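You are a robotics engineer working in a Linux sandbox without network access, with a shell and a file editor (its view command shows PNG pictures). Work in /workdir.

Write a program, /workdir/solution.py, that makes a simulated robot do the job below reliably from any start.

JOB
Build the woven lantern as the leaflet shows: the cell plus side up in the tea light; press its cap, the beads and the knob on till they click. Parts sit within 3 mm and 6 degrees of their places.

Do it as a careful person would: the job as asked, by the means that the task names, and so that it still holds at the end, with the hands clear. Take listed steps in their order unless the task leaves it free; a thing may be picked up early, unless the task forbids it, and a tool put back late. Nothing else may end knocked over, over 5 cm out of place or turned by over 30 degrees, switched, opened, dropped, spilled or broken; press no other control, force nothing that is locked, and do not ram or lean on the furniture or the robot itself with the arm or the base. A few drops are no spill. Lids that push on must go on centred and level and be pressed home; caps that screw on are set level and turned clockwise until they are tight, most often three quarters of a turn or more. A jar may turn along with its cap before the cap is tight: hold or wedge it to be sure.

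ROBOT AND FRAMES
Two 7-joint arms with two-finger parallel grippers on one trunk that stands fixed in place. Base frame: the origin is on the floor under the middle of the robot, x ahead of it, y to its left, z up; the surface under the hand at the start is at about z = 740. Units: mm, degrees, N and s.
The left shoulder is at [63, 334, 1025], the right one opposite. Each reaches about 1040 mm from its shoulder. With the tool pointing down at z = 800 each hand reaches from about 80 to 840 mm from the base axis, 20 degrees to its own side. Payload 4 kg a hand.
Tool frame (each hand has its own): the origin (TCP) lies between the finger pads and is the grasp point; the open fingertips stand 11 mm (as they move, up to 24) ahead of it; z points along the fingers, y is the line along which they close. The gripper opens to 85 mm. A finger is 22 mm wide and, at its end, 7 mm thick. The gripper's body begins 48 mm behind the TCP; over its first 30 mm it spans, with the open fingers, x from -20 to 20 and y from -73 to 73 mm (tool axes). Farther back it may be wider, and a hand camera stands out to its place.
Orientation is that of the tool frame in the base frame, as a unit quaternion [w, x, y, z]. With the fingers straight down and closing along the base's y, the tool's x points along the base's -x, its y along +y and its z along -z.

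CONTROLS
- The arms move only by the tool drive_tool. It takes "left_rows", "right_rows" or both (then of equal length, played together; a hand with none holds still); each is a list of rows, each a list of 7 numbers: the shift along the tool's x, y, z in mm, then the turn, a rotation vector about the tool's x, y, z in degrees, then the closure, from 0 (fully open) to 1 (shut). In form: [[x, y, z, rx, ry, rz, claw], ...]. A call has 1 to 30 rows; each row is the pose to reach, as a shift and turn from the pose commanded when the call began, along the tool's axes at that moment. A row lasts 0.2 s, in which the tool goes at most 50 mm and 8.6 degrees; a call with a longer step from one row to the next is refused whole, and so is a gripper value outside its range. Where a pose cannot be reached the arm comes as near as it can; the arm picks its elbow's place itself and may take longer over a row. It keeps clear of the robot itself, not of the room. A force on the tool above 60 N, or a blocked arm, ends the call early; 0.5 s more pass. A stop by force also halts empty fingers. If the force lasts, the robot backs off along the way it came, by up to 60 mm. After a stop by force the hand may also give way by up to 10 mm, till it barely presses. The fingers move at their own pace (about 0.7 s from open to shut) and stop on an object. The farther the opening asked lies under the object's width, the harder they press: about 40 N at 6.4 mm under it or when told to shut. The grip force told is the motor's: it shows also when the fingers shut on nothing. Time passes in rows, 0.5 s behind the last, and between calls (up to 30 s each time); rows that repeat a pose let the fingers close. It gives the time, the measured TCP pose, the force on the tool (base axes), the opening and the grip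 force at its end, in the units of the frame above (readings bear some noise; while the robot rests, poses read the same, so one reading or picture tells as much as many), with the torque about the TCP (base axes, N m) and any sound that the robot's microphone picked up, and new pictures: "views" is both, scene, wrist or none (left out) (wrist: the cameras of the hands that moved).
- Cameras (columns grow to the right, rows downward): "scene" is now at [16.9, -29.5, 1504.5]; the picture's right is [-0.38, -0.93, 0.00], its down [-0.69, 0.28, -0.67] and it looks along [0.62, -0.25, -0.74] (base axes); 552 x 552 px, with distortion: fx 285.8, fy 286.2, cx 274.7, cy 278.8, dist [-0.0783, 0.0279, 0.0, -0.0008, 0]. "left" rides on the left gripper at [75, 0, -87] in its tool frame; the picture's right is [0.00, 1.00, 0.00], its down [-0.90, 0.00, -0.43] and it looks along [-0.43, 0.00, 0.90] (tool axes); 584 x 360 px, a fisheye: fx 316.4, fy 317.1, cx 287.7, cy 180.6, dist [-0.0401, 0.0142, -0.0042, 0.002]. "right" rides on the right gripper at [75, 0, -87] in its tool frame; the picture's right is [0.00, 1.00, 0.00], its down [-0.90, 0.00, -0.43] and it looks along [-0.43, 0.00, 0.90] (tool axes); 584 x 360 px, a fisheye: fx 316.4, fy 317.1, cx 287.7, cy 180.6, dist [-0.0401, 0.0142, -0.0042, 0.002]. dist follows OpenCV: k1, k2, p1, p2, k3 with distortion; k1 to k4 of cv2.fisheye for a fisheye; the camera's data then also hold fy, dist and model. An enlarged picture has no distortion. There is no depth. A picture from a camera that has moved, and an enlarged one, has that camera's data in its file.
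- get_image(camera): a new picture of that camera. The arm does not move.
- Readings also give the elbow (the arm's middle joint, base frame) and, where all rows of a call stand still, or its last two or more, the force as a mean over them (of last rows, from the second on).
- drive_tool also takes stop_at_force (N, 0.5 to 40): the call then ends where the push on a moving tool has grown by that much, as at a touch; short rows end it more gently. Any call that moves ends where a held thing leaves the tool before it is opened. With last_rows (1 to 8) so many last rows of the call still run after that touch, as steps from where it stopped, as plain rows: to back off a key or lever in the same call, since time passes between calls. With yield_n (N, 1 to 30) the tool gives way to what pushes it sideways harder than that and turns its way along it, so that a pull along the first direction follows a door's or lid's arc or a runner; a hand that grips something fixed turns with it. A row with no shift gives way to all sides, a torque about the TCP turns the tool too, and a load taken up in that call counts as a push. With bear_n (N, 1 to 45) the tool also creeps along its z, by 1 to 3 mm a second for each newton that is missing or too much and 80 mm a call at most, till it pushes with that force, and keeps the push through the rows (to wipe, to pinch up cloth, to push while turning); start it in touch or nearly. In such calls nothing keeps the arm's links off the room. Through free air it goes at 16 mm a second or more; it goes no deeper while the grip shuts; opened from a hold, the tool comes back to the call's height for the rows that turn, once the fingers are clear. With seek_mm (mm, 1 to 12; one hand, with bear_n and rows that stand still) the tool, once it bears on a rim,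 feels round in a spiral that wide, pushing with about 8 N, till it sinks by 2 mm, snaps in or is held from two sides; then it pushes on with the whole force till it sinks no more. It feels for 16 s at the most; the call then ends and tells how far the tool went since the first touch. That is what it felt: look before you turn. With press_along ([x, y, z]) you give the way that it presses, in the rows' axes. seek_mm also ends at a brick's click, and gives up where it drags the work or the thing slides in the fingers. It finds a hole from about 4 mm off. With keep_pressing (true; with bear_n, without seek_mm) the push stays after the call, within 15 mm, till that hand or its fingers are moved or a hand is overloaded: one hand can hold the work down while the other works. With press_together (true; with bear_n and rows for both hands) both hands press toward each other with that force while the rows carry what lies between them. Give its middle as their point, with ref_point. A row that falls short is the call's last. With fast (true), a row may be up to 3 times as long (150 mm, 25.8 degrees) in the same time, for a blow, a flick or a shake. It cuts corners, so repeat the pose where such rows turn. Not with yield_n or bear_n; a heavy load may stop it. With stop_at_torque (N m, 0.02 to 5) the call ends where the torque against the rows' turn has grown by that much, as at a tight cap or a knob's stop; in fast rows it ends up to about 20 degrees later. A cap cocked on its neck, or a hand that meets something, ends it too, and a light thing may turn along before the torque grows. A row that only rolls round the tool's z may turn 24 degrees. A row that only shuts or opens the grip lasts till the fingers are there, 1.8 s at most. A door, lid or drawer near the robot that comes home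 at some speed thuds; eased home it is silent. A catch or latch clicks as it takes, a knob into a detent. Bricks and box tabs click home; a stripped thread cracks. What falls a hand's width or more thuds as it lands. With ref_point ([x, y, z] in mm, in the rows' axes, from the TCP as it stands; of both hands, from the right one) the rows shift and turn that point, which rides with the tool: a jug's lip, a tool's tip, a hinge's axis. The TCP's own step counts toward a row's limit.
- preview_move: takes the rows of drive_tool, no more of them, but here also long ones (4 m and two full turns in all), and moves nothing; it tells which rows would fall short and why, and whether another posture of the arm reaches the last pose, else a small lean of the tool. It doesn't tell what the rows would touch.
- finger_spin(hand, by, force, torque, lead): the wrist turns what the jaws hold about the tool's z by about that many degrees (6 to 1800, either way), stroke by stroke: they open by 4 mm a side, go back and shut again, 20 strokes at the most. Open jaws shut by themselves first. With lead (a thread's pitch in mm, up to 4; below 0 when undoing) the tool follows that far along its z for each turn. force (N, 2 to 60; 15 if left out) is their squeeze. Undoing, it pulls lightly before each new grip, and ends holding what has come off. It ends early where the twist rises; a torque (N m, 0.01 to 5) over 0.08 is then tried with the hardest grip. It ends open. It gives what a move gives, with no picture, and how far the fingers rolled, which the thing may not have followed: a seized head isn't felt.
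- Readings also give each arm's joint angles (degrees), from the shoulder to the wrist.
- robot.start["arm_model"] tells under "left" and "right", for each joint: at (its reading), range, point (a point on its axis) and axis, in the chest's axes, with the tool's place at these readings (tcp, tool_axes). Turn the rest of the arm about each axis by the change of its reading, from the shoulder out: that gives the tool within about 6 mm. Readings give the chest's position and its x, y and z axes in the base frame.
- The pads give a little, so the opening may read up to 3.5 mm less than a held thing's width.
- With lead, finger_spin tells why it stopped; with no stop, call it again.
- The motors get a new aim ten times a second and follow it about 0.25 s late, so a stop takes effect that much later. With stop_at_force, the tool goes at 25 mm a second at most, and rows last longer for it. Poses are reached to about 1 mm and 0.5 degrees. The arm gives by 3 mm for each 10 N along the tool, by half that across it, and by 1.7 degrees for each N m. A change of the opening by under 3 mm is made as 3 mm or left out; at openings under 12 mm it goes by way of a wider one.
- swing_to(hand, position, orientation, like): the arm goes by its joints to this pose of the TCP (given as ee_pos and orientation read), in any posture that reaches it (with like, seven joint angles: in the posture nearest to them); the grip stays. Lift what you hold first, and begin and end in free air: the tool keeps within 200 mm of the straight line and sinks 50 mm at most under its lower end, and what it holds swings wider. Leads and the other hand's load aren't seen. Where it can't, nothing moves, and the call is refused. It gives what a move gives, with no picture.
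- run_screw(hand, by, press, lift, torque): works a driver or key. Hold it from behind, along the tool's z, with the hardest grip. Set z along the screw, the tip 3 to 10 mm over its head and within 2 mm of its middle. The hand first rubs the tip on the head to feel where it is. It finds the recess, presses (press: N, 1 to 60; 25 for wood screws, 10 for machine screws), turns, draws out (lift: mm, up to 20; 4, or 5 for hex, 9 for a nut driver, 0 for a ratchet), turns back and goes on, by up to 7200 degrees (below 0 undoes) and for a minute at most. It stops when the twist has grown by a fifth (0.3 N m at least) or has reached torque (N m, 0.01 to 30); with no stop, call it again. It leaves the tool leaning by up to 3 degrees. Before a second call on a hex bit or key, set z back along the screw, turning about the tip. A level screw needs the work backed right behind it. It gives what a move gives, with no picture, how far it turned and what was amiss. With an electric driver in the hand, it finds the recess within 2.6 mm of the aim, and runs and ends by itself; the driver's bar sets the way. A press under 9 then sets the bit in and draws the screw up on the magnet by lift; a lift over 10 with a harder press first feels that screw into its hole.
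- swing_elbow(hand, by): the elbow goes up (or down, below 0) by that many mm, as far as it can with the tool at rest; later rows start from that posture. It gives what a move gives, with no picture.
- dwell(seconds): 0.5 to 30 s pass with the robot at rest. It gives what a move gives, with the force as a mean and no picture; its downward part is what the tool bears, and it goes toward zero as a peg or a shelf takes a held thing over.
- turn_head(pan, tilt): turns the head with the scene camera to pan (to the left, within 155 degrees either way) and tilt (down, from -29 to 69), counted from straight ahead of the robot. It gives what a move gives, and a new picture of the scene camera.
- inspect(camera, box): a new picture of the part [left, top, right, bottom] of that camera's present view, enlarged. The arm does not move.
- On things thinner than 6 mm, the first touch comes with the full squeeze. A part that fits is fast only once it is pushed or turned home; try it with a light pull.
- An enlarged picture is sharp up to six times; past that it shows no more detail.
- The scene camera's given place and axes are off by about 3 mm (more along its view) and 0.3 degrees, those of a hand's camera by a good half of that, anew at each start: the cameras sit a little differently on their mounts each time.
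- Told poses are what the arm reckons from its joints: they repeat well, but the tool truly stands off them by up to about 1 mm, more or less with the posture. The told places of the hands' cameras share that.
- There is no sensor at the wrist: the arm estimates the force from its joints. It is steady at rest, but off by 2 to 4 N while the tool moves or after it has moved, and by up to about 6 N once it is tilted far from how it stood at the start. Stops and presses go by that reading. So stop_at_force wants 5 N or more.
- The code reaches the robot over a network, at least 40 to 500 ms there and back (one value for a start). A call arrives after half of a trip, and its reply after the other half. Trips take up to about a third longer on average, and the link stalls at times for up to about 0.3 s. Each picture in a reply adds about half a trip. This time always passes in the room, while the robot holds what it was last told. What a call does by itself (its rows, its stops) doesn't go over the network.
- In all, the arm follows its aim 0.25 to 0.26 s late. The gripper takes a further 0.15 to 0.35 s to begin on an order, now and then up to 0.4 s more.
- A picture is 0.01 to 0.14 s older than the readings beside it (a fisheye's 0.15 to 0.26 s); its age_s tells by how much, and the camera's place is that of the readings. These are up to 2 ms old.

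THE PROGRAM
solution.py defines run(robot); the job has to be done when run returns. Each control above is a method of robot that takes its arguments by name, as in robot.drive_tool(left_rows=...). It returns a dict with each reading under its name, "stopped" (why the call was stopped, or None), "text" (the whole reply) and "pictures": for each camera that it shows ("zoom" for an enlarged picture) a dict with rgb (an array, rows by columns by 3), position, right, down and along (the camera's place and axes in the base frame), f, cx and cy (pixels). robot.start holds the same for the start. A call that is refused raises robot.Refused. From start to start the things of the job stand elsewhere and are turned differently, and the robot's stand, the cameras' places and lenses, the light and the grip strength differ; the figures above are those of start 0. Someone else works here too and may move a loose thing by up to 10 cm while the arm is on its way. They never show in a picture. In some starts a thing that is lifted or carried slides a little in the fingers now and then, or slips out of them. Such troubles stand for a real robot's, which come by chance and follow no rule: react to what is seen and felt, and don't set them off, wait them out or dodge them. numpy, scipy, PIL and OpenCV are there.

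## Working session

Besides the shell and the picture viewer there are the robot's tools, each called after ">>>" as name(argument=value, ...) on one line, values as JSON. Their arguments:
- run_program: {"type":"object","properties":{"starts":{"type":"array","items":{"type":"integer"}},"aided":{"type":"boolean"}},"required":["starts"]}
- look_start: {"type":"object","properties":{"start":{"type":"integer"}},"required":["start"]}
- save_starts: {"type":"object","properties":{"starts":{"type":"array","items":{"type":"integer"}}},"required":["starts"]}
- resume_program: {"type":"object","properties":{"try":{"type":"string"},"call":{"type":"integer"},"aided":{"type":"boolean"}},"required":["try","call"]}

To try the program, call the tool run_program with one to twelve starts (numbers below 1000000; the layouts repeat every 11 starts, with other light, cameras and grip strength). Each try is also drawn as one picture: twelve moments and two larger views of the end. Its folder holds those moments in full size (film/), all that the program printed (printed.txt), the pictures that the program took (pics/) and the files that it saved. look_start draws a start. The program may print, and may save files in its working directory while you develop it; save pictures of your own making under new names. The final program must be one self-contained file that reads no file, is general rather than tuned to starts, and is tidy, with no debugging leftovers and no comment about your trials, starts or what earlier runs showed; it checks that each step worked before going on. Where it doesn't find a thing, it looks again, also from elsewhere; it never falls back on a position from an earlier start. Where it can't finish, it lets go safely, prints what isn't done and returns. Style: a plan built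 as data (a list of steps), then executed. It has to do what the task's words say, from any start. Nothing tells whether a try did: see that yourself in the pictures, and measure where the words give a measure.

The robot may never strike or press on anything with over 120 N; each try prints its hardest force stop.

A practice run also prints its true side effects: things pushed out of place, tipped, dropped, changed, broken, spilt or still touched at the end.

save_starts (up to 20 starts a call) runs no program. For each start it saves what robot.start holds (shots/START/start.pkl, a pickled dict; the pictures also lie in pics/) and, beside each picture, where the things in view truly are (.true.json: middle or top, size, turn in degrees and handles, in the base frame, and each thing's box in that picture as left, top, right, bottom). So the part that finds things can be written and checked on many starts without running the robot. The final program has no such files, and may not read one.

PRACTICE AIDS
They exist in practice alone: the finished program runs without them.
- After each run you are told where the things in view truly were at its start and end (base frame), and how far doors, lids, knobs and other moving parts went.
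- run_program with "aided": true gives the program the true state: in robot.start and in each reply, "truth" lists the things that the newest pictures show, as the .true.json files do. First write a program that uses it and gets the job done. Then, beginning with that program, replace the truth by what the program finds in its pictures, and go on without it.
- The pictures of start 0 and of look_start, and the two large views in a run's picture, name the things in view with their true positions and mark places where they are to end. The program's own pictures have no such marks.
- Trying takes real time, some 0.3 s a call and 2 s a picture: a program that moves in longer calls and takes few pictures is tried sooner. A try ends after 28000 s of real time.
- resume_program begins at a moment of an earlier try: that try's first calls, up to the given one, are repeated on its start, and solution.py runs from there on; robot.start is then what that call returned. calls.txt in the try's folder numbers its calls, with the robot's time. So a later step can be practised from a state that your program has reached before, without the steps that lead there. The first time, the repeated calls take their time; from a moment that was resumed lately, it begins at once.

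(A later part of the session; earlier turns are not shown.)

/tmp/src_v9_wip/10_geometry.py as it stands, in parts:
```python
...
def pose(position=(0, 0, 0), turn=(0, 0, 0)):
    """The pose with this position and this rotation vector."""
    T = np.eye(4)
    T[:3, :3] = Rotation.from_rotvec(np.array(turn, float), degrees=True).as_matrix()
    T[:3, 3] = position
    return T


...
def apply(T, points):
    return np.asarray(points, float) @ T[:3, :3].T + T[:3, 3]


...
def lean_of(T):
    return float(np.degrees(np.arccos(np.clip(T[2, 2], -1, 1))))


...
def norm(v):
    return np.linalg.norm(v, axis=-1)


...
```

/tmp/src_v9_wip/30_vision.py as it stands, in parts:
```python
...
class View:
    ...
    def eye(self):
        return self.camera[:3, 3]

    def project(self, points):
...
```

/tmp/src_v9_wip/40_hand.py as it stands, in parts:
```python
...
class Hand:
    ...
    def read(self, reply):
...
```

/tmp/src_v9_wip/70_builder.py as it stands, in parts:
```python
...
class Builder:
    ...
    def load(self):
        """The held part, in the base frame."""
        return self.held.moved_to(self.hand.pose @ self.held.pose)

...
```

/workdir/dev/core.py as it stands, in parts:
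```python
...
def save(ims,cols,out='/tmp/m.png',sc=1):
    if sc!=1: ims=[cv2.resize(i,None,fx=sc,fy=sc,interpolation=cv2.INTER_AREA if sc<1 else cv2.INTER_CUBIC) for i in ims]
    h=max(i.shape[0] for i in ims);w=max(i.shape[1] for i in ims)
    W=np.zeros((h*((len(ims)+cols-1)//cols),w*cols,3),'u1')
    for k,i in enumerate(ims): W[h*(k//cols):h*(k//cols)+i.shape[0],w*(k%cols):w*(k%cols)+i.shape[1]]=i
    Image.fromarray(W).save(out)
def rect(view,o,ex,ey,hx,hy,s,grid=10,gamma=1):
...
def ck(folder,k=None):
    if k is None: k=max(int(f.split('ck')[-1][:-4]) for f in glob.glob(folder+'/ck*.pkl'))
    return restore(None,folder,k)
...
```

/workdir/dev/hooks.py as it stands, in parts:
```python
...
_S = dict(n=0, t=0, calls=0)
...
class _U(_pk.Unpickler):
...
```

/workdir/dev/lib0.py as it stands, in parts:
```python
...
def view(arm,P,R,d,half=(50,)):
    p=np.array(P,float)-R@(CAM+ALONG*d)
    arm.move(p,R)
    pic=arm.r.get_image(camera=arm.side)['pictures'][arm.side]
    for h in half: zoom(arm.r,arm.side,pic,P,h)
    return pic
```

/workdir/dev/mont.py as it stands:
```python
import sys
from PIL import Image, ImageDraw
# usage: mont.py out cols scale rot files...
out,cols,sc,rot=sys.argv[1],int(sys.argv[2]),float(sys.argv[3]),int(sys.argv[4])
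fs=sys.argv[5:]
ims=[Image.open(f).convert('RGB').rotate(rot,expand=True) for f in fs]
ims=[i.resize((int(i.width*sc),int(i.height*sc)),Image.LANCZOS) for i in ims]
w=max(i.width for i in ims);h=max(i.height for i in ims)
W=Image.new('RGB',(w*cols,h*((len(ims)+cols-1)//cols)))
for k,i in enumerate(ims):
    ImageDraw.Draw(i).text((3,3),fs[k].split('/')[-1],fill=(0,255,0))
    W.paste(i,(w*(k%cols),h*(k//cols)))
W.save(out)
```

```bash
cd /workdir && ls runs/050_start5 | grep -E "examine|^ex|^lost|^sv|^true" | tr '\n' ' ' | cut -c1-1500; echo; cat src/30_vision.py; cat dev/core.py; sed -n '/def panel_shape/,/^$/p;/def arch_shape/,/^$/p' src/25_parts.py; grep -n -A12 "def card_rack" src/25_parts.py
```

```text
ex1016.pkl ex171.pkl ex208.pkl ex246.pkl ex282.pkl ex319.pkl ex357.pkl ex394.pkl ex431.pkl ex440.pkl ex510.pkl ex620.pkl ex657.pkl ex695.pkl ex732.pkl ex770.pkl ex807.pkl ex843.pkl ex893.pkl ex929.pkl ex978.pkl lost1016.pkl lost171.pkl lost208.pkl lost246.pkl lost282.pkl lost319.pkl lost357.pkl lost394.pkl lost440.pkl lost510.pkl lost620.pkl lost657.pkl lost695.pkl lost732.pkl lost770.pkl lost807.pkl lost843.pkl lost893.pkl lost929.pkl lost978.pkl o020_examine.jpg o021_examine.jpg o022_examine.jpg o023_examine.jpg o024_examine.jpg o025_examine.jpg o026_examine.jpg o027_examine.jpg o028_examine.jpg o037_examine.jpg o052_examine.jpg o053_examine.jpg o054_examine.jpg o055_examine.jpg o056_examine.jpg o057_examine.jpg o058_examine.jpg o059_examine.jpg o060_examine.jpg o061_examine.jpg o062_examine.jpg sv1016.pkl sv171.pkl sv208.pkl sv246.pkl sv282.pkl sv319.pkl sv357.pkl sv37.pkl sv394.pkl sv440.pkl sv510.pkl sv620.pkl sv657.pkl sv695.pkl sv732.pkl sv770.pkl sv807.pkl sv843.pkl sv893.pkl sv929.pkl sv978.pkl true1016.json true171.json true208.json true246.json true282.json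 true319.json true357.json true394.json true440.json true510.json true620.json true657.json true695.json true732.json true770.json true807.json true843.json true893.json true929.json true978.json 

# ---------------------------------------------------------------- pictures and fitting

class View:
    """A picture with its camera. mount corrects the camera's told pose; fingers are shapes that block its view."""

    def __init__(self, picture, mount=np.eye(4), fingers=()):
        self.fingers = list(fingers)
        self.rgb = np.ascontiguousarray(picture["rgb"], np.uint8)
        self.told = pose(picture["position"])
        axes = np.column_stack([picture["right"], picture["down"], picture["along"]])
        self.told[:3, :3] = Rotation.from_matrix(axes).as_matrix()
        self.camera = self.told @ mount
        self.focal = np.array([picture["f"], picture.get("fy") or picture["f"]])
        self.centre = np.array([picture["cx"], picture["cy"]])
        self.model, self.dist = picture.get("model"), picture.get("dist")
        self._slopes = {}

    @property
    def eye(self):
        return self.camera[:3, 3]

    def project(self, points):
        local = (np.asarray(points, float) - self.eye) @ self.camera[:3, :3]
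        flat = local[..., :2] / np.maximum(local[..., 2:], 1e-3)
        if self.model:
            r, k = np.maximum(norm(flat)[..., None], 1e-9), self.dist
            if self.model == "fisheye":
                t = np.arctan(r)
                flat = flat * t * (1 + k[0] * t ** 2 + k[1] * t ** 4 + k[2] * t ** 6 + k[3] * t ** 8) / r
            else:
                flat = flat * (1 + k[0] * r ** 2 + k[1] * r ** 4)
        return flat * self.focal + self.centre

    def contains(self, pixels, border=3):
        size = np.array(self.rgb.shape[1::-1])
        return ((pixels >= border) & (pixels <= size - 1 - border)).all(axis=-1)

    def slopes(self, pixels, blur, method=cv2.INTER_LINEAR):
        """The gradients of the three colours along columns and rows, scaled so that a step gives its height."""
        if blur not in self._slopes:
            tones = cv2.GaussianBlur(self.rgb.astype(np.float32), (0, 0), blur)
            gain = np.sqrt(2 * np.pi * (blur ** 2 + 1)) / 8 * 140 / (40 + tones.mean(axis=2, keepdims=True))
            self._slopes[blur] = [np.rint(16 * gain * cv2.Sobel(tones, cv2.CV_32F, *way)).astype(np.int16)
                                  for way in ((1, 0), (0, 1))]
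        return [sample(slope, pixels, method) / 16 for slope in self._slopes[blur]]

    def normals(self, points, tangents):
        along = unit(self.project(points + 0.1 * tangents) - self.project(points))
        return np.column_stack([-along[:, 1], along[:, 0]])

    def edge_score(self, pixels, normals, blur):
        """How much the picture looks like an edge with these normals at these pixels, from 0 to 1."""
        gx, gy = self.slopes(pixels, blur)
        nx, ny = normals[:, :1].astype(np.float32), normals[:, 1:].astype(np.float32)
        step = (norm(gx * nx + gy * ny) - 1.5 * norm(gy * nx - gx * ny)).clip(0)
        return step / (step + 30)

    def match(self, points, tangents, reach):
        """For each model edge point, the nearest clear edge along its normal: pixels, normals, weights."""
        pixels, normals = self.project(points), self.normals(points, tangents)
        along = np.column_stack([normals[:, 1], -normals[:, 0]])
        offsets = np.arange(-reach - 1, reach + 1.1, 0.5)
        profile = 0
        for aside in (-2, 0, 2):
            where = (pixels + aside * along)[:, None] + offsets[:, None] * normals[:, None]
            gx, gy = self.slopes(where, 1.0, cv2.INTER_CUBIC)
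            profile = profile + (gx * normals[:, None, :1] + gy * normals[:, None, 1:]) / 3
        step = norm(profile)
        before, here, after = step[:, :-4], step[:, 2:-2], step[:, 4:]
        peak = (here >= step[:, 1:-3]) & (here > step[:, 3:-1]) & (here > 10)
        merit = peak * here / (here + 40) * np.exp(-0.5 * (offsets[2:-2] / (0.7 * reach)) ** 2)
        index = np.arange(len(points)), merit.argmax(axis=1)
        a, b, c = before[index], here[index], after[index]
        found = offsets[2:-2][index[1]] + np.clip(0.5 * (c - a) / np.maximum(2 * b - a - c, 1e-6), -0.5, 0.5)
        return pixels + found[:, None] * normals, normals, (merit[index] > 0) * b / (b + 40)


def sample(image, pixels, method=cv2.INTER_LINEAR):
    pixels = np.clip(pixels, -1e4, 1e4).astype(np.float32)
    return cv2.remap(image, pixels[..., 0], pixels[..., 1], method).astype(np.float32, copy=False)


def visible_edges(shape, T, view, others=()):
    """The edge points and directions of a shape at T, in its own frame, that nothing hides in this view."""
    eye = apply(inv(T), view.eye)
    points, tangents = shape.edges(eye)
    world = apply(T, points)
    shown = view.contains(view.project(world)) & ~shape.hides(points, eye, -0.15)
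    shown &= norm(np.cross(tangents, unit(eye - points))) > 0.12
    shown &= ~Assembly([*others, *view.fingers]).hides(world, view.eye, 0.3)
    return points[shown], tangents[shown]


def moved(T, change):
    return T @ pose(change[:3], change[3:])


def search_pose(shape, posed, spread, views, others):
    """The change of the guessed pose, within about twice the spread, that puts most edges on edges."""
    clouds, guess = [], posed(np.zeros(6))
    for view in views:
        points, tangents = visible_edges(shape, guess, view, others)
        thin = slice(None, None, len(points) // 160 + 1)
        points, tangents = points[thin], tangents[thin]
        if len(points):
            pixels = view.project(apply(guess, points))
            rates = np.array([view.project(apply(posed(0.1 * axis), points)) - pixels
                              for axis in np.eye(6)]) / 0.1
            clouds.append((view, pixels, view.normals(apply(guess, points), tangents @ guess[:3, :3].T), rates))
    if not clouds:
        return np.zeros(6)
    gain = np.sqrt(np.mean(np.concatenate([norm(c[3]) ** 2 for c in clouds], axis=1), axis=1)) + 1e-6
    changes = RANDOM.uniform(-2, 2, (4000, 6)) * spread
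    changes[:800] *= 0.4
    for blur, keep, copies in ((3.0, 60, 25), (2.0, 30, 30), (1.5, 15, 30), (1.0, 1, 0)):
        score = sum(view.edge_score(pixels + np.tensordot(changes, rates, 1), normals, blur).sum(axis=1)
                    for view, pixels, normals, rates in clouds)
        score *= 1 - 0.01 * ((changes / np.maximum(spread, 1e-6)) ** 2).sum(axis=1)
        best = changes[np.argsort(-score)[:keep]]
        scatter = RANDOM.normal(size=(keep * copies, 6)) * np.minimum(0.5 * spread, 0.8 * blur / gain)
        changes = np.vstack([best, np.repeat(best, copies, axis=0) + scatter])
    return changes[0]


def misfit(view, points, match):
    """Weighted, softly limited distances in pixels of projected points from their matched edges."""
    pixels, normals, weights = match
    gap = ((view.project(points) - pixels) * normals).sum(axis=1)
    return weights * np.sign(gap) * np.sqrt(np.log1p(gap ** 2))


def agreement(view, points, tangents):
    """Which model edge points have an edge of the picture close by."""
    if not len(points):
        return np.zeros(0, bool)
    pixels, _, weights = view.match(points, tangents, 4)
    slack = np.maximum(1.2, 0.25 * view.focal[0] / norm(points - view.eye))
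    return (weights > 0.25) & (norm(pixels - view.project(points)) < slack)


def fit(shape, guess, spread, views, others=(), pivot=None):
    """The pose of a shape near a guess, and the share of its edges that the pictures bear out.

    spread tells how unsure the guess is along and about the axes of the pivot (if none, the shape's own);
    others are the shapes that may hide it."""
    pivot = guess if pivot is None else pivot
    from_pivot = inv(pivot) @ guess

    def posed(values):
        return moved(pivot, values) @ from_pivot

    spread = np.array(spread, float)
    free = spread > 0
    change = search_pose(shape, posed, spread, views, others)
    for reach in (6, 4, 3):
        T = posed(change)
        edges = [(view, *visible_edges(shape, T, view, others)) for view in views]
        edges = [edge for edge in edges if len(edge[1])]
        if sum(len(points) for _, points, _ in edges) < 12:
            return guess, 0.0
        matches = [view.match(apply(T, points), tangents @ T[:3, :3].T, reach) for view, points, tangents in edges]

        def residuals(values):
            change[free] = values
            U = posed(change)
            return np.concatenate([values / spread[free]] + [
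                0.5 * misfit(view, apply(U, points), match) for (view, points, _), match in zip(edges, matches)])

        change[free] = least_squares(residuals, change[free], x_scale=spread[free], max_nfev=15).x
    T = posed(change)
    borne = [agreement(view, apply(T, points), tangents @ T[:3, :3].T) for view, points, tangents in edges]
    return T, float(np.concatenate(borne).mean())


import glob,json,sys,time
from PIL import Image
for _f in sorted(glob.glob('/workdir/src/[0-9]*.py')): exec(compile(open(_f).read(),_f,'exec'))
note=lambda *a:print(*a)
show=devread=lambda *a,**k:None
np.set_printoptions(precision=2,suppress=True,linewidth=170)
def loadpic(path):
    path=path.replace('.png','')
    d=json.load(open(path+'.json'))
    d['rgb']=np.array(Image.open(path+'.png').convert('RGB'))
    return d
def rundir(run): return glob.glob(f'/workdir/runs/{run:03d}_*')[0]
def V(run,n,mount=np.eye(4)):
    return View(loadpic(glob.glob(rundir(run)+f'/pics/{n:03d}_*.png')[0]),mount)
def overlay(view,items,others=(),sc=1):
    im=cv2.resize(view.rgb,None,fx=sc,fy=sc,interpolation=cv2.INTER_CUBIC)
    for shape,T in items:
        p,t=visible_edges(shape,T,view,others)
        if not len(p): continue
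        ok=agreement(view,apply(T,p),t@T[:3,:3].T)
        for (u,v),k in zip(view.project(apply(T,p)),ok):
            cv2.circle(im,(int(((u+.5)*sc-.5)*16),int(((v+.5)*sc-.5)*16)),16,(0,255,0) if k else (255,0,255),-1,cv2.LINE_AA,4)
    return im
def save(ims,cols,out='/tmp/m.png',sc=1):
    if sc!=1: ims=[cv2.resize(i,None,fx=sc,fy=sc,interpolation=cv2.INTER_AREA if sc<1 else cv2.INTER_CUBIC) for i in ims]
    h=max(i.shape[0] for i in ims);w=max(i.shape[1] for i in ims)
    W=np.zeros((h*((len(ims)+cols-1)//cols),w*cols,3),'u1')
    for k,i in enumerate(ims): W[h*(k//cols):h*(k//cols)+i.shape[0],w*(k%cols):w*(k%cols)+i.shape[1]]=i
    Image.fromarray(W).save(out)
def rect(view,o,ex,ey,hx,hy,s,grid=10,gamma=1):
    o,ex,ey=map(lambda a:np.array(a,float),(o,ex,ey))
    a,b=np.meshgrid(np.arange(-hx*s,hx*s+1)/s,-np.arange(-hy*s,hy*s+1)/s)
    im=sample(view.rgb,view.project(o+a[...,None]*ex+b[...,None]*ey),cv2.INTER_CUBIC)
    im=(255*(im/255.)**gamma).astype('u1')
    ov=im.copy()
    if grid:
        for g in np.arange(-(hx//grid)*grid,hx+.1,grid): cv2.line(ov,(int((g+hx)*s),0),(int((g+hx)*s),9999),(0,255,255),1)
        for g in np.arange(-(hy//grid)*grid,hy+.1,grid): cv2.line(ov,(0,int((hy-g)*s)),(9999,int((hy-g)*s)),(0,255,255),1)
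        im=cv2.addWeighted(im,.7,ov,.3,0)
        for g in np.arange(-(hx//grid)*grid,hx+.1,grid): cv2.putText(im,'%g'%g,(int((g+hx)*s),12),0,.4,(0,255,0))
        for g in np.arange(-(hy//grid)*grid,hy+.1,grid): cv2.putText(im,'%g'%g,(0,int((hy-g)*s)),0,.4,(0,255,0))
    return im
def p6(T): return np.r_[T[:3,3],turn_of(T)].round(2)
M0=pose((-.70,.42,1.45),(-.11,-.045,0))
def fitdims(make,dims,T,views,dof=(0,1),others=(),reaches=(8,5,3,3)):
    x=np.r_[np.zeros(len(dof)),dims].astype(float);n=len(dof)
    def TT(x):
        c=np.zeros(6);c[list(dof)]=x[:n];return moved(T,c)
    for reach in reaches:
        s=make(*x[n:]);U=TT(x);data=[]
        for v in views:
            eye=apply(inv(U),v.eye);p,t=s.edges(eye);w=apply(U,p)
            k=v.contains(v.project(w))&~s.hides(p,eye,-.15)
            for o,W in others: k&=~o.hides(apply(inv(W),w),apply(inv(W),v.eye),.3)
            data.append((v,eye,k,v.match(w[k],t[k]@U[:3,:3].T,reach)))
        def res(y):
            s=make(*y[n:]);return np.concatenate([misfit(v,apply(TT(y),s.edges(eye)[0][k]),m) for v,eye,k,m in data]+[(y-x)*.05])
        x=least_squares(res,x,diff_step=None,jac=lambda y:np.array([(res(y+.01*e)-res(y))/.01 for e in np.eye(len(y))]).T,max_nfev=10).x
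    print(p6(TT(x)),x[n:]);return make(*x[n:]),TT(x)

import pickle,os
exec(open('/workdir/dev/hooks.py').read())
note=lambda *a:print(*a)
def ck(folder,k=None):
    if k is None: k=max(int(f.split('ck')[-1][:-4]) for f in glob.glob(folder+'/ck*.pkl'))
    return restore(None,folder,k)
def pics(folder,what='zoom'):
    b=ck(folder); out=[]
    for f in sorted(glob.glob(folder+f'/pics/*_{what}.png'),key=lambda f:int(os.path.basename(f).split('_')[0])):
        p=loadpic(f); left=p['position'][1]>0 and p['along'][2]>-.6
        v=View(p,(b.watcher if left else b.hand).mount); v.left=left; v.name=os.path.basename(f); out.append(v)
    return out
def mosaic(sv,z=0):
    P=np.stack(np.meshgrid(sv.xs,sv.ys,[TABLE+z],indexing='ij'),-1)[:,:,0]; t=0;w=1e-12
    for v in sv.views:
        px=v.project(P); s=(sample(sv.unhidden,px)*unit(v.eye-P)[...,2]**40)[...,None]; t=t+s*sample(v.rgb,px); w=w+s
    return (t/w).astype('u1')[::-1,::-1]
def grey(a,m=1): return np.dstack([(255*np.clip(a/m,0,1)).astype('u1')[::-1,::-1]]*3)
def panel_shape():
    """Origin: the middle of its lower edge, which runs along x."""
    half = [(39.2, 0), (42.4, 3.2), (42.4, 96.8), (39.2, 100)]
    outline = half + [(-x, z) for x, z in half[::-1]]
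    shape = Shape().solid([(x, y, z) for x, z in outline for y in (-1.2, 1.2)])
    for y in (-1.2, 1.2):
        shape.line([(x, y, z) for x, z in outline], 3, closed=True)
    for x, z in outline:
        shape.line([(x, -0.8, z), (x, 0.8, z)], 0.4)
    return shape

def arch_shape():
    """Origin: the middle between its feet, which lie along x."""
    shape = Shape()
    bow = np.array([(np.cos(a), 0, np.sin(a)) for a in np.radians(np.arange(0, 181, 5))])
    for y in (-1.5, 1.5):
        for radius in (ARCH_RADIUS - 14, ARCH_RADIUS):
            shape.line(radius * bow[:18] + (0, y, 0), 4).line(radius * bow[19:] + (0, y, 0), 4)
        for x in (-44, 44):
            shape.line([(x - 5, y, 0), (x - 5, y, -5), (x - 3.5, y, -7), (x + 3.5, y, -7), (x + 5, y, -5),
                        (x + 5, y, 0)], 2.5)
    shape.box((-49, -39), (-1.5, 1.5), (-7, 0)).box((39, 49), (-1.5, 1.5), (-7, 0))
    for k in range(0, 36, 3):
        shape.solid([r * c + (0, y, 0) for r in (ARCH_RADIUS - 13.6, ARCH_RADIUS) for y in (-1.5, 1.5)
                     for c in bow[max(k - 1, 0):k + 4]])
    return shape
```

```bash
cd /workdir && ls runs/050_start0/o*examine* runs/050_start4/o*examine* | tr '\n' ' '; python3 dev/mont.py /tmp/m.png 1 0.8 0 runs/050_start5/o020_examine.jpg $(ls runs/050_start0/o*examine* | sed -n 3p) $(ls runs/050_start4/o*examine* | sed -n 12p)
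```

```text
runs/050_start0/o018_examine.jpg runs/050_start0/o026_examine.jpg runs/050_start0/o027_examine.jpg runs/050_start0/o028_examine.jpg runs/050_start0/o029_examine.jpg runs/050_start0/o030_examine.jpg runs/050_start0/o031_examine.jpg runs/050_start0/o039_examine.jpg runs/050_start0/o040_examine.jpg runs/050_start0/o041_examine.jpg runs/050_start0/o042_examine.jpg runs/050_start0/o043_examine.jpg runs/050_start0/o044_examine.jpg runs/050_start0/o045_examine.jpg runs/050_start0/o046_examine.jpg runs/050_start0/o047_examine.jpg runs/050_start0/o048_examine.jpg runs/050_start0/o049_examine.jpg runs/050_start0/o050_examine.jpg runs/050_start0/o051_examine.jpg runs/050_start0/o052_examine.jpg runs/050_start0/o053_examine.jpg runs/050_start0/o054_examine.jpg runs/050_start0/o055_examine.jpg runs/050_start0/o056_examine.jpg runs/050_start0/o057_examine.jpg runs/050_start0/o058_examine.jpg runs/050_start0/o059_examine.jpg runs/050_start0/o060_examine.jpg runs/050_start0/o061_examine.jpg runs/050_start0/o062_examine.jpg runs/050_start0/o063_examine.jpg runs/050_start0/o064_examine.jpg runs/050_start4/o018_examine.jpg runs/050_start4/o019_examine.jpg runs/050_start4/o020_examine.jpg runs/050_start4/o021_examine.jpg runs/050_start4/o022_examine.jpg runs/050_start4/o023_examine.jpg runs/050_start4/o024_examine.jpg runs/050_start4/o033_examine.jpg runs/050_start4/o034_examine.jpg runs/050_start4/o035_examine.jpg runs/050_start4/o036_examine.jpg runs/050_start4/o037_examine.jpg runs/050_start4/o038_examine.jpg runs/050_start4/o046_examine.jpg runs/050_start4/o047_examine.jpg runs/050_start4/o048_examine.jpg runs/050_start4/o049_examine.jpg runs/050_start4/o050_examine.jpg runs/050_start4/o051_examine.jpg runs/050_start4/o052_examine.jpg runs/050_start4/o053_examine.jpg runs/050_start4/o054_examine.jpg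 runs/050_start4/o055_examine.jpg runs/050_start4/o056_examine.jpg runs/050_start4/o057_examine.jpg runs/050_start4/o058_examine.jpg runs/050_start4/o059_examine.jpg runs/050_start4/o060_examine.jpg runs/050_start4/o061_examine.jpg runs/050_start4/o062_examine.jpg runs/050_start4/o063_examine.jpg runs/050_start4/o064_examine.jpg runs/050_start4/o065_examine.jpg runs/050_start4/o066_examine.jpg runs/050_start4/o067_examine.jpg runs/050_start4/o068_examine.jpg runs/050_start4/o069_examine.jpg runs/050_start4/o070_examine.jpg runs/050_start4/o071_examine.jpg runs/050_start4/o072_examine.jpg runs/050_start4/o073_examine.jpg runs/050_start4/o074_examine.jpg runs/050_start4/o075_examine.jpg runs/050_start4/o076_examine.jpg runs/050_start4/o077_examine.jpg runs/050_start4/o078_examine.jpg runs/050_start4/o079_examine.jpg runs/050_start4/o080_examine.jpg runs/050_start4/o081_examine.jpg runs/050_start4/o082_examine.jpg runs/050_start4/o083_examine.jpg runs/050_start4/o084_examine.jpg runs/050_start4/o085_examine.jpg runs/050_start4/o086_examine.jpg runs/050_start4/o087_examine.jpg runs/050_start4/o088_examine.jpg runs/050_start4/o089_examine.jpg runs/050_start4/o090_examine.jpg 
```

View /tmp/m.png

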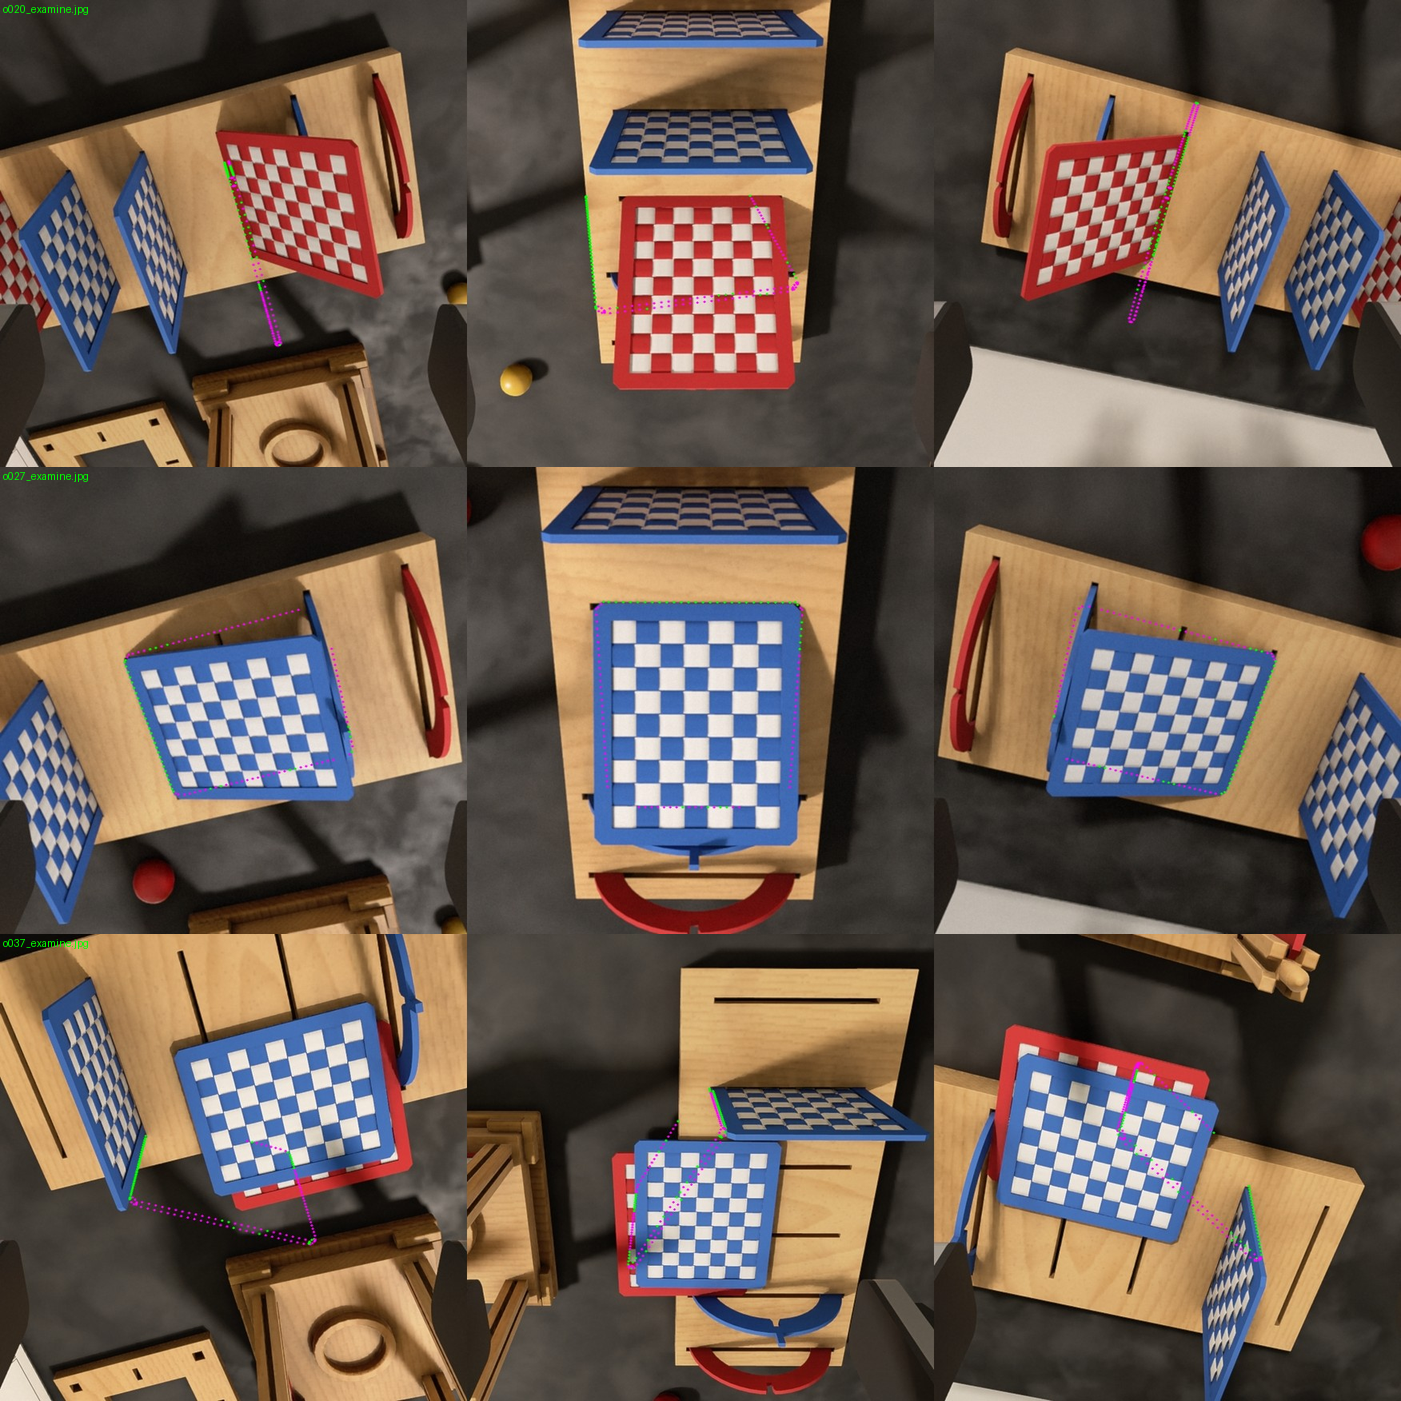

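```bash
cd /workdir && cat > /tmp/t3.py <<'EOF'
exec(open('/workdir/dev/core.py').read())
g,views,others,table=ck('/workdir/runs/050_start1','ex314')
b=ck('/workdir/runs/050_start1','lost314'); p=b.bench.stock[-1]; print(p.middle)
ims=[rect(v,p.middle+1.2*p.face,p.pose[:3,0],p.pose[:3,2],46,54,5,grid=0) for v in views]
save(ims,3)
for im in ims:
    ok,c=cv2.findChessboardCornersSB(255-im.min(axis=2),(6,8))
    if ok:
        c=c.reshape(8,6,2)/5-(46,54); print(c[...,0].mean(0),c[...,1].mean(1))
print(cv2.__version__)
EOF
python3 /tmp/t3.py
```

```text
[ 666.79 -674.44  763.22]
[-25.19 -15.17  -5.13   4.91  14.98  25.02] [-33.96 -24.37 -14.79  -5.2    4.37  13.95  23.51  33.08]
[-25.   -15.    -5.02   4.96  14.97  24.97] [-34.34 -24.77 -15.22  -5.67   3.87  13.43  22.99  32.55]
[-24.35 -14.38  -4.39   5.59  15.58  25.56] [-33.86 -24.3  -14.75  -5.19   4.36  13.92  23.48  33.04]
4.12.0
```

View /tmp/m.png

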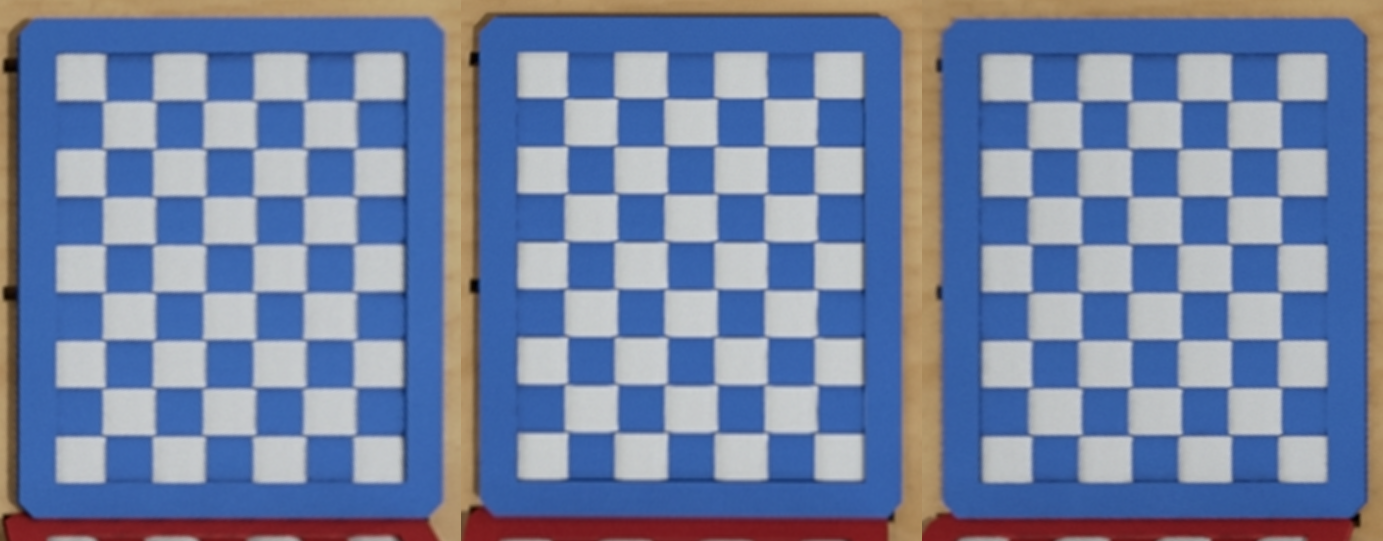

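```bash
cd /workdir && nproc && cat > /tmp/t4.py <<'EOF'
exec(open('/workdir/dev/core.py').read())
cv2.setNumThreads(1)
CROSS=np.array([(10*(i-2.5),0,50+9.56*(j-3.5)) for j in range(8) for i in range(6)])
def woven(view,zoom):
    img=cv2.resize(255-view.rgb.min(axis=2),None,fx=zoom,fy=zoom,interpolation=cv2.INTER_CUBIC); out=[]
    for _ in range(4):
        ok,c=cv2.findChessboardCornersSB(img,(6,8),flags=FL)
        if not ok: break
        cv2.fillConvexPoly(img,cv2.convexHull(c.astype(np.int32)),200)
        flat=((c+.5)/zoom-.5-view.centre)/view.focal
        if view.model: flat=cv2.fisheye.undistortPoints(flat,np.eye(3),np.array(view.dist,float))
        _,r,t=cv2.solvePnP(CROSS,flat,np.eye(3),None)
        T=view.camera@pose(t.ravel(),np.degrees(r.ravel()))
        out.append((T,norm(view.project(apply(T,CROSS))-((c[:,0]+.5)/zoom-.5)).max()))
    return out
FL=int(sys.argv[2]); 
d=sys.argv[1]; last=None
for f in sorted(glob.glob(d+'/true*.json'),key=lambda f:int(f.split('true')[-1][:-5])):
    n=f.split('true')[-1][:-5]; tr=json.load(open(f))
    if not tr or tr[0]['centre']==last: continue
    last=tr[0]['centre']; _S['folder']=d
    views=_U(open(f'{d}/sv{n}.pkl','rb')).load()[0]
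    t=time.time(); res=[]
    for v in views:
        res+=[(round(float(norm(apply(T,(0,0,50))-last)),1),round(min(lean_of(T),180-lean_of(T))),round(float(e),1)) for T,e in woven(v,2)]
    print(d[-6:],n,last,tr[0]['tilt'],[r for r in res if r[0]<15],'others',[r for r in res if r[0]>=15],'%.1fs'%(time.time()-t))
EOF
for s in 0 1 2 3 4 5; do python3 /tmp/t4.py runs/050_start$s 0 > /tmp/o$s.txt 2>&1 & done; wait; cat /tmp/o[0-5].txt | cut -c1-230
```

```text
2
start0 170 [616.0, -621.0, 801.0] 11 [] others [] 5.3s
start0 250 [618.0, -628.0, 781.0] 68 [(4.2, 68, 0.4), (4.1, 69, 0.4), (4.8, 69, 0.5)] others [] 6.0s
start0 312 [618.0, -627.0, 780.0] 69 [(3.2, 68, 0.4), (4.4, 68, 0.5), (5.4, 69, 0.6)] others [] 5.7s
start0 394 [618.0, -627.0, 781.0] 68 [(3.6, 68, 0.5), (4.4, 69, 0.5), (6.5, 69, 0.5)] others [] 5.6s
start0 437 [627.0, -625.0, 763.0] 90 [(2.5, 89, 0.2), (5.4, 88, 0.5), (4.7, 89, 0.6)] others [] 4.7s
start0 490 [629.0, -591.0, 763.0] 90 [(1.9, 90, 0.3), (4.6, 89, 0.4), (3.5, 90, 0.5)] others [] 4.6s
start0 552 [629.0, -585.0, 763.0] 90 [(2.1, 90, 0.3), (4.7, 90, 0.5), (4.6, 90, 0.5)] others [] 4.5s
start0 606 [638.0, -569.0, 763.0] 90 [(2.9, 90, 0.4), (4.1, 89, 0.4), (2.7, 90, 0.4)] others [] 3.2s
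start0 642 [697.0, -564.0, 762.0] 90 [(2.1, 90, 0.2), (2.6, 89, 0.7), (4.0, 89, 0.8)] others [] 2.4s
start1 203 [585.0, -678.0, 798.0] 42 [(3.1, 42, 0.4), (2.9, 41, 0.3)] others [] 5.9s
start1 314 [668.0, -675.0, 763.0] 90 [(4.4, 90, 0.3), (2.7, 90, 0.2), (3.6, 90, 0.4), (5.1, 89, 0.5)] others [(90.4, 42, 0.4), (89.6, 41, 0.6)] 7.2s
start1 348 [668.0, -639.0, 763.0] 90 [(4.0, 90, 0.6), (2.2, 90, 0.2), (4.6, 90, 0.5)] others [(93.9, 34, 0.2)] 6.1s
start1 455 [668.0, -636.0, 763.0] 90 [(5.1, 89, 2.3), (2.8, 90, 0.3), (6.6, 87, 0.4), (6.3, 89, 0.4)] others [(96.0, 35, 0.7), (95.0, 35, 0.3)] 6.2s
start1 531 [669.0, -608.0, 759.0] 90 [(2.9, 90, 0.6), (3.0, 90, 0.2)] others [(115.3, 41, 0.5), (114.4, 41, 0.3)] 5.1s
start1 594 [672.0, -607.0, 758.0] 90 [(3.3, 90, 0.6), (4.1, 90, 0.5)] others [(118.4, 42, 0.5), (117.1, 41, 0.2)] 5.1s
start2 229 [618.0, -627.0, 781.0] 68 [(1.9, 68, 0.4), (3.2, 68, 0.4), (2.3, 68, 0.4)] others [] 6.7s
start2 459 [614.0, -629.0, 763.0] 90 [] others [] 5.0s
start2 512 [614.0, -585.0, 763.0] 90 [] others [] 4.9s
start2 553 [497.0, -499.0, 741.0] 90 [(2.3, 89, 0.5), (2.8, 90, 0.5), (2.6, 90, 0.4)] others [] 6.1s
start3 204 [585.0, -629.0, 798.0] 42 [(2.2, 41, 0.3), (2.6, 41, 0.2)] others [] 6.4s
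start3 283 [658.0, -629.0, 768.0] 84 [(2.3, 83, 0.3), (3.8, 84, 0.4)] others [] 6.3s
start3 387 [658.0, -628.0, 768.0] 84 [(2.0, 83, 0.2), (5.2, 83, 0.4)] others [] 6.0s
start3 479 [658.0, -626.0, 768.0] 84 [(2.4, 83, 0.3), (4.4, 83, 0.4)] others [] 5.9s
start3 523 [658.0, -623.0, 768.0] 84 [(2.6, 83, 0.2), (3.7, 83, 0.4)] others [] 4.9s
start3 567 [658.0, -622.0, 768.0] 84 [(3.6, 83, 0.2)] others [] 4.5s
start3 611 [658.0, -619.0, 768.0] 84 [(2.3, 83, 0.3), (4.7, 83, 0.4)] others [] 4.3s
start3 654 [658.0, -615.0, 768.0] 84 [(1.7, 83, 0.3), (5.5, 82, 0.4)] others [] 2.6s
start4 176 [599.0, -627.0, 793.0] 53 [(4.0, 53, 0.3), (3.1, 53, 0.4)] others [] 6.1s
start4 246 [604.0, -616.0, 791.0] 56 [(3.4, 55, 0.3), (1.4, 56, 0.3)] others [] 5.3s
start4 327 [631.0, -624.0, 766.0] 90 [(1.8, 89, 0.4), (2.4, 90, 0.5), (0.8, 89, 0.4)] others [] 5.7s
start4 388 [630.0, -583.0, 766.0] 90 [(1.4, 89, 0.3), (3.7, 90, 0.5), (4.7, 90, 0.4)] others [] 5.5s
start4 717 [633.0, -542.0, 758.0] 85 [] others [] 3.9s
start4 848 [634.0, -563.0, 766.0] 90 [(1.7, 90, 0.2)] others [] 4.5s
start4 982 [661.0, -564.0, 766.0] 90 [(1.0, 90, 0.2), (1.9, 90, 0.6), (1.8, 90, 0.3)] others [] 4.8s
start4 1155 [605.0, -526.0, 766.0] 90 [] others [] 3.2s
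start5 171 [585.0, -628.0, 798.0] 42 [(3.2, 42, 0.4), (3.8, 42, 0.2)] others [] 6.8s
```

```bash
cd /workdir && f(){ echo == $1 $2; awk -v a=$2 -v b=$3 '$1>=a && $1<=b' runs/050_start$1/log.txt | grep -v -E "credible|colour|guesses|TRUE|examined" | cut -c1-220; awk -v a=$2 -v b=$3 '$1>a && $1<=b' runs/050_start$1/moves.txt | cut -c1-220; }; f 0 606 613; f 1 455 466; f 2 412 421; f 2 512 521
```

```text
== 0 606
 606 1374   hold [ 589.56 -569.02  763.12   69.84   68.78   68.51] yaw 104 tilt -0 roll -25 cost 131.2 w 54 [-22.   0.  91.] in plane 15
 611 1403   gripped 6.9 39.2 [-0.2 -0.2  2.1] [-1.01 -0.68 -1.42]
 612 1404     > stopped in row 4 (right hand): the held thing left the tool; the commanded pose is now the measured one
 612 1404   left the tool at [ 650.67 -581.7   698.39   10.82  -28.87  -77.84] 0.0 31.5
 613 1406 TROUBLE the panel has slipped out of the fingers
607 r 10 [-60.87, 53.79, 6.66, 24.21, -6.31, -28.72, 0.37] {} [593.2, -548.8, 941.4] [0.9, -1.3, 2.0] 54.5 [-33.8, 30.2, -3.4, 91.8, -23.1, 42.4, -29.6]
608 r 6 [-0.3, 44.39, 96.77, 0.09, -0.13, 0.08, 0.37] {} [593.4, -548.3, 834.4] [1.1, -0.5, 2.8] 54.5 [-37.1, 40.1, -8.2, 98.3, -28.1, 27.0, -20.7]
609 r 8 [0.13, 13.25, 28.56, -0.06, 0.04, 0.01, 0.37] {'stop_at_force': 9} [593.7, -548.0, 802.2] [1.2, -1.2, 1.8] 54.5 [-38.3, 43.7, -10.2, 99.2, -29.1, 22.6, -18.2]
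610 r 9 [0.22, 0.05, 29.66, -0.06, 0.04, 0.01, 0.37] {'stop_at_force': 8} [605.5, -545.6, 775.8] [0.3, -2.3, -0.3] 54.5 [-37.6, 47.5, -10.8, 97.9, -29.6, 19.9, -17.7]
611 r 3 [0.0, 0.0, 0.0, 0.0, 0.0, -0.0, 1.0] {} [605.4, -544.5, 777.3] [-0.2, -0.2, 2.1] 6.9 [-38.2, 47.4, -11.6, 98.3, -29.6, 19.5, -17.0]
612 r 30 [-0.1, -49.76, -127.41, -0.0, -0.0, 0.0, 1.0] {'stop_at_force': 14} [599.9, -546.9, 788.4] [1.6, -1.6, 0.5] 0.0 [-38.0, 45.7, -10.5, 98.7, -29.4, 21.0, -17.9]
613 r 3 [0.0, 0.0, 0.0, 0.0, -0.0, -0.0, 1.0] {} [600.0, -547.1, 788.0] [1.5, -1.4, 0.2] 0.0 [-37.9, 45.7, -10.5, 98.6, -29.4, 21.0, -17.9]
== 1 455
 455  989   hold [ 617.65 -634.81  763.05   69.13   69.62   69.4 ] yaw 90 tilt 0 roll -30 cost 175.9 w 41 [-33.   0.  91.] in plane 0
 462 1028   gripped 24.3 25.6 [-2.7  2.3  8. ] [ 0.69 -3.92 -4.25]
 463 1032     > stopped in row 17 (right hand): the force on the tool change
 466 1037 TROUBLE the panel is stuck
456 r 30 [-11.72, -42.34, 6.41, -13.0, 36.46, 166.12, 0.52] {} [618.6, -598.5, 943.5] [0.9, 2.0, 2.1] 40.9 [-24.6, 33.1, 13.0, 87.3, -32.8, 42.8, -10.1]
457 r 5 [0.7, 6.11, -1.57, 3.68, 0.8, 24.32, 0.52] {} [612.8, -601.8, 941.7] [0.3, 1.0, 1.7] 40.9 [-24.7, 31.8, 15.0, 92.3, -41.8, 39.0, -24.7]
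458 r 6 [-0.26, 59.5, 103.76, 0.07, -0.02, 0.04, 0.52] {} [612.6, -601.2, 822.0] [-0.6, 1.5, 3.7] 40.9 [-32.8, 42.5, 2.5, 98.5, -54.0, 22.4, -7.5]
459 r 5 [0.2, 9.81, 17.31, 0.07, -0.0, 0.1, 0.52] {'stop_at_force': 9} [612.5, -602.1, 802.3] [-0.2, 1.5, 2.6] 40.9 [-34.9, 44.8, -0.6, 98.9, -56.2, 19.5, -4.3]
460 r 9 [-0.16, -0.12, 30.08, 0.01, 0.01, -0.11, 0.52] {'stop_at_force': 8} [627.6, -601.0, 776.4] [-0.2, 1.4, 3.2] 40.9 [-35.0, 48.7, -2.4, 96.6, -57.5, 17.1, -3.1]
461 r 4 [0.29, -0.05, 0.09, 0.01, 0.01, -0.11, 0.52] {} [628.4, -601.5, 776.2] [-0.5, 0.6, 2.9] 40.9 [-35.0, 48.8, -2.4, 96.5, -57.4, 17.2, -3.1]
462 r 3 [0.0, 0.0, 0.0, -0.0, -0.0, -0.0, 1.0] {} [629.1, -602.4, 781.9] [-2.7, 2.3, 8.0] 24.3 [-36.8, 48.4, -4.7, 97.0, -58.2, 16.1, -0.7]
463 r 30 [0.13, -59.77, -124.88, -0.0, -0.0, -0.0, 1.0] {'stop_at_force': 14} [616.4, -603.5, 852.8] [-4.4, 2.6, 13.9] 2.9 [-31.1, 39.6, 5.4, 97.8, -53.3, 25.7, -9.5]
464 r 2 [0.02, -2.39, -3.97, 0.0, 0.0, -0.0, 1.0] {} [616.8, -602.9, 853.2] [-2.0, 1.6, 6.8] 2.9 [-29.8, 39.6, 6.9, 97.4, -52.2, 26.3, -11.4]
465 r 3 [-0.0, 0.0, 0.0, 0.0, 0.0, -0.0, 0.85] {} [616.9, -602.8, 852.9] [0.5, 1.2, 1.5] 12.0 [-30.0, 39.6, 6.5, 97.5, -52.5, 26.0, -10.9]
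466 r 5 [0.39, -0.0, -34.63, -0.0, 0.0, 0.0, 0.85] {} [600.0, -602.1, 879.7] [1.4, 1.1, 1.3] 12.0 [-29.3, 35.8, 9.3, 98.4, -49.4, 30.2, -13.8]
== 2 412
 412  941   hold [ 664.17 -627.05  761.69  -52.95  -52.69   78.51] yaw 270 tilt -0 roll 8 cost 85.6 w 58 [-0.  0. 81.] in plane 0
 417  975   gripped 41.6 30.1 [-19.8   3.5   6.9] [-0.72 -7.59 -4.15]
 418  976     > stopped in row 3 (right hand): the force on the tool changed
 421  982 TROUBLE the panel is stuck
413 r 6 [-43.83, -29.16, 16.84, -7.92, -1.3, 14.81, 0.32] {} [591.6, -627.0, 931.8] [-2.1, -1.2, -0.5] 58.4 [-42.1, 42.7, -21.7, 68.3, 12.4, 64.1, 112.2]
414 r 5 [0.4, -11.56, 82.71, 0.06, 0.04, 0.0, 0.32] {} [591.6, -626.5, 848.8] [-1.5, -2.6, 0.9] 58.4 [-41.8, 47.8, -20.3, 74.8, 14.3, 52.7, 111.0]
415 r 6 [-0.1, -2.68, 19.88, -0.01, 0.03, 0.07, 0.32] {'stop_at_force': 9} [592.1, -626.9, 829.1] [-2.4, -2.1, 0.1] 58.4 [-41.6, 49.3, -19.9, 75.8, 14.8, 50.2, 110.7]
416 r 9 [0.12, -0.14, 30.16, 0.02, 0.07, 0.07, 0.32] {'stop_at_force': 8} [596.0, -627.4, 798.7] [-2.6, -1.3, -0.6] 58.4 [-41.1, 52.1, -19.2, 76.2, 15.5, 47.1, 110.2]
417 r 3 [0.0, -0.0, -0.0, 0.0, -0.0, 0.0, 1.0] {} [587.9, -627.7, 802.0] [-19.8, 3.5, 6.9] 41.6 [-42.1, 51.2, -19.6, 77.9, 15.3, 46.1, 110.4]
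418 r 30 [-0.59, 16.4, -137.76, 0.0, -0.0, 0.0, 1.0] {'stop_at_force': 14} [583.0, -630.8, 819.1] [-12.9, 0.9, 11.7] 23.1 [-43.3, 49.1, -20.2, 79.1, 14.9, 46.2, 110.9]
419 r 2 [-0.02, 0.64, -3.85, 0.0, 0.0, -0.0, 1.0] {} [584.2, -630.5, 821.9] [-9.9, 0.3, 11.4] 22.0 [-43.2, 48.9, -20.3, 78.7, 14.8, 46.8, 110.9]
420 r 3 [0.0, 0.0, 0.0, 0.0, 0.0, -0.0, 0.85] {} [586.9, -630.5, 832.3] [-3.7, -1.3, 2.8] 16.4 [-44.3, 47.5, -21.2, 80.1, 14.4, 45.0, 111.4]
421 r 4 [-0.27, 0.0, -28.43, -0.0, -0.0, 0.0, 0.85] {} [581.0, -630.0, 842.2] [-2.2, -2.0, -1.3] 12.3 [-43.4, 47.5, -20.8, 77.2, 14.4, 50.6, 111.1]
== 2 512
 512 1232   hold [ 563.61 -584.    763.16   69.35   69.33   69.42] yaw 90 tilt -0 roll -30 cost 175.3 w 41 [-33.   0.  91.] in plane 0
 517 1266   gripped 24.1 30.8 [-7.6  1.3  6.7] [ 0.38 -5.88 -6.19]
 518 1270     > stopped in row 17 (right hand): the held thing left the tool; the commanded pose is now the measured one
 518 1270   left the tool at [ 616.9  -583.43  751.44   22.67  -22.32  -88.29] 5.6 31.0
 521 1280 DROP [-2. -3. 13.]
513 r 10 [-65.95, 58.66, 7.12, 29.73, -4.02, -14.71, 0.52] {} [558.8, -550.7, 941.8] [-2.8, -2.0, -0.1] 41.2 [-24.9, 23.4, 10.7, 106.6, -41.7, 31.4, -23.6]
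514 r 6 [0.27, 59.3, 103.18, 0.04, -0.06, -0.01, 0.52] {} [558.8, -551.2, 822.3] [-2.9, -1.1, -0.2] 41.2 [-40.6, 37.5, -11.1, 112.8, -61.6, 10.4, 2.3]
515 r 5 [-0.04, 9.88, 17.3, 0.08, -0.04, -0.05, 0.52] {'stop_at_force': 9} [558.7, -551.2, 802.4] [-2.4, -0.3, -1.2] 41.2 [-45.6, 41.2, -18.3, 113.1, -63.7, 4.8, 6.8]
516 r 9 [-0.02, -0.14, 30.01, 0.08, -0.04, -0.05, 0.52] {'stop_at_force': 8} [573.3, -551.2, 776.4] [-2.3, -1.2, -1.3] 41.2 [-49.2, 47.1, -25.6, 111.2, -62.7, -1.7, 8.9]
517 r 3 [0.0, 0.0, 0.0, -0.0, 0.0, 0.0, 1.0] {} [575.9, -551.4, 784.8] [-7.6, 1.3, 6.7] 24.1 [-51.9, 47.3, -28.9, 111.5, -61.9, -3.0, 9.4]
518 r 30 [-0.01, -58.9, -122.97, -0.0, 0.0, 0.0, 1.0] {'stop_at_force': 14} [562.8, -551.1, 850.0] [-2.9, -0.4, 1.0] 5.6 [-35.6, 33.7, -4.0, 111.4, -56.9, 16.5, -4.5]
519 r 3 [0.0, 0.0, -0.0, -0.0, 0.0, -0.0, 1.0] {} [562.4, -551.0, 850.7] [-3.7, -1.6, 1.5] 5.2 [-35.8, 33.6, -4.1, 111.5, -56.9, 16.5, -4.3]
520 r 30 [-0.33, -68.72, -117.04, -0.19, 0.11, -0.14, 1.0] {'stop_at_force': 14} [563.6, -551.6, 985.6] [-4.2, -1.6, -1.1] 5.2 [-22.3, 20.4, 14.2, 101.8, -36.4, 38.3, -30.3]
521 r 7 [0.01, -14.72, -25.49, -0.0, 0.0, 0.0, 1.0] {'stop_at_force': 14} [563.6, -551.1, 1015.1] [-4.1, -2.3, -1.5] 5.2 [-20.8, 18.4, 15.9, 98.8, -33.1, 42.7, -34.4]
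```

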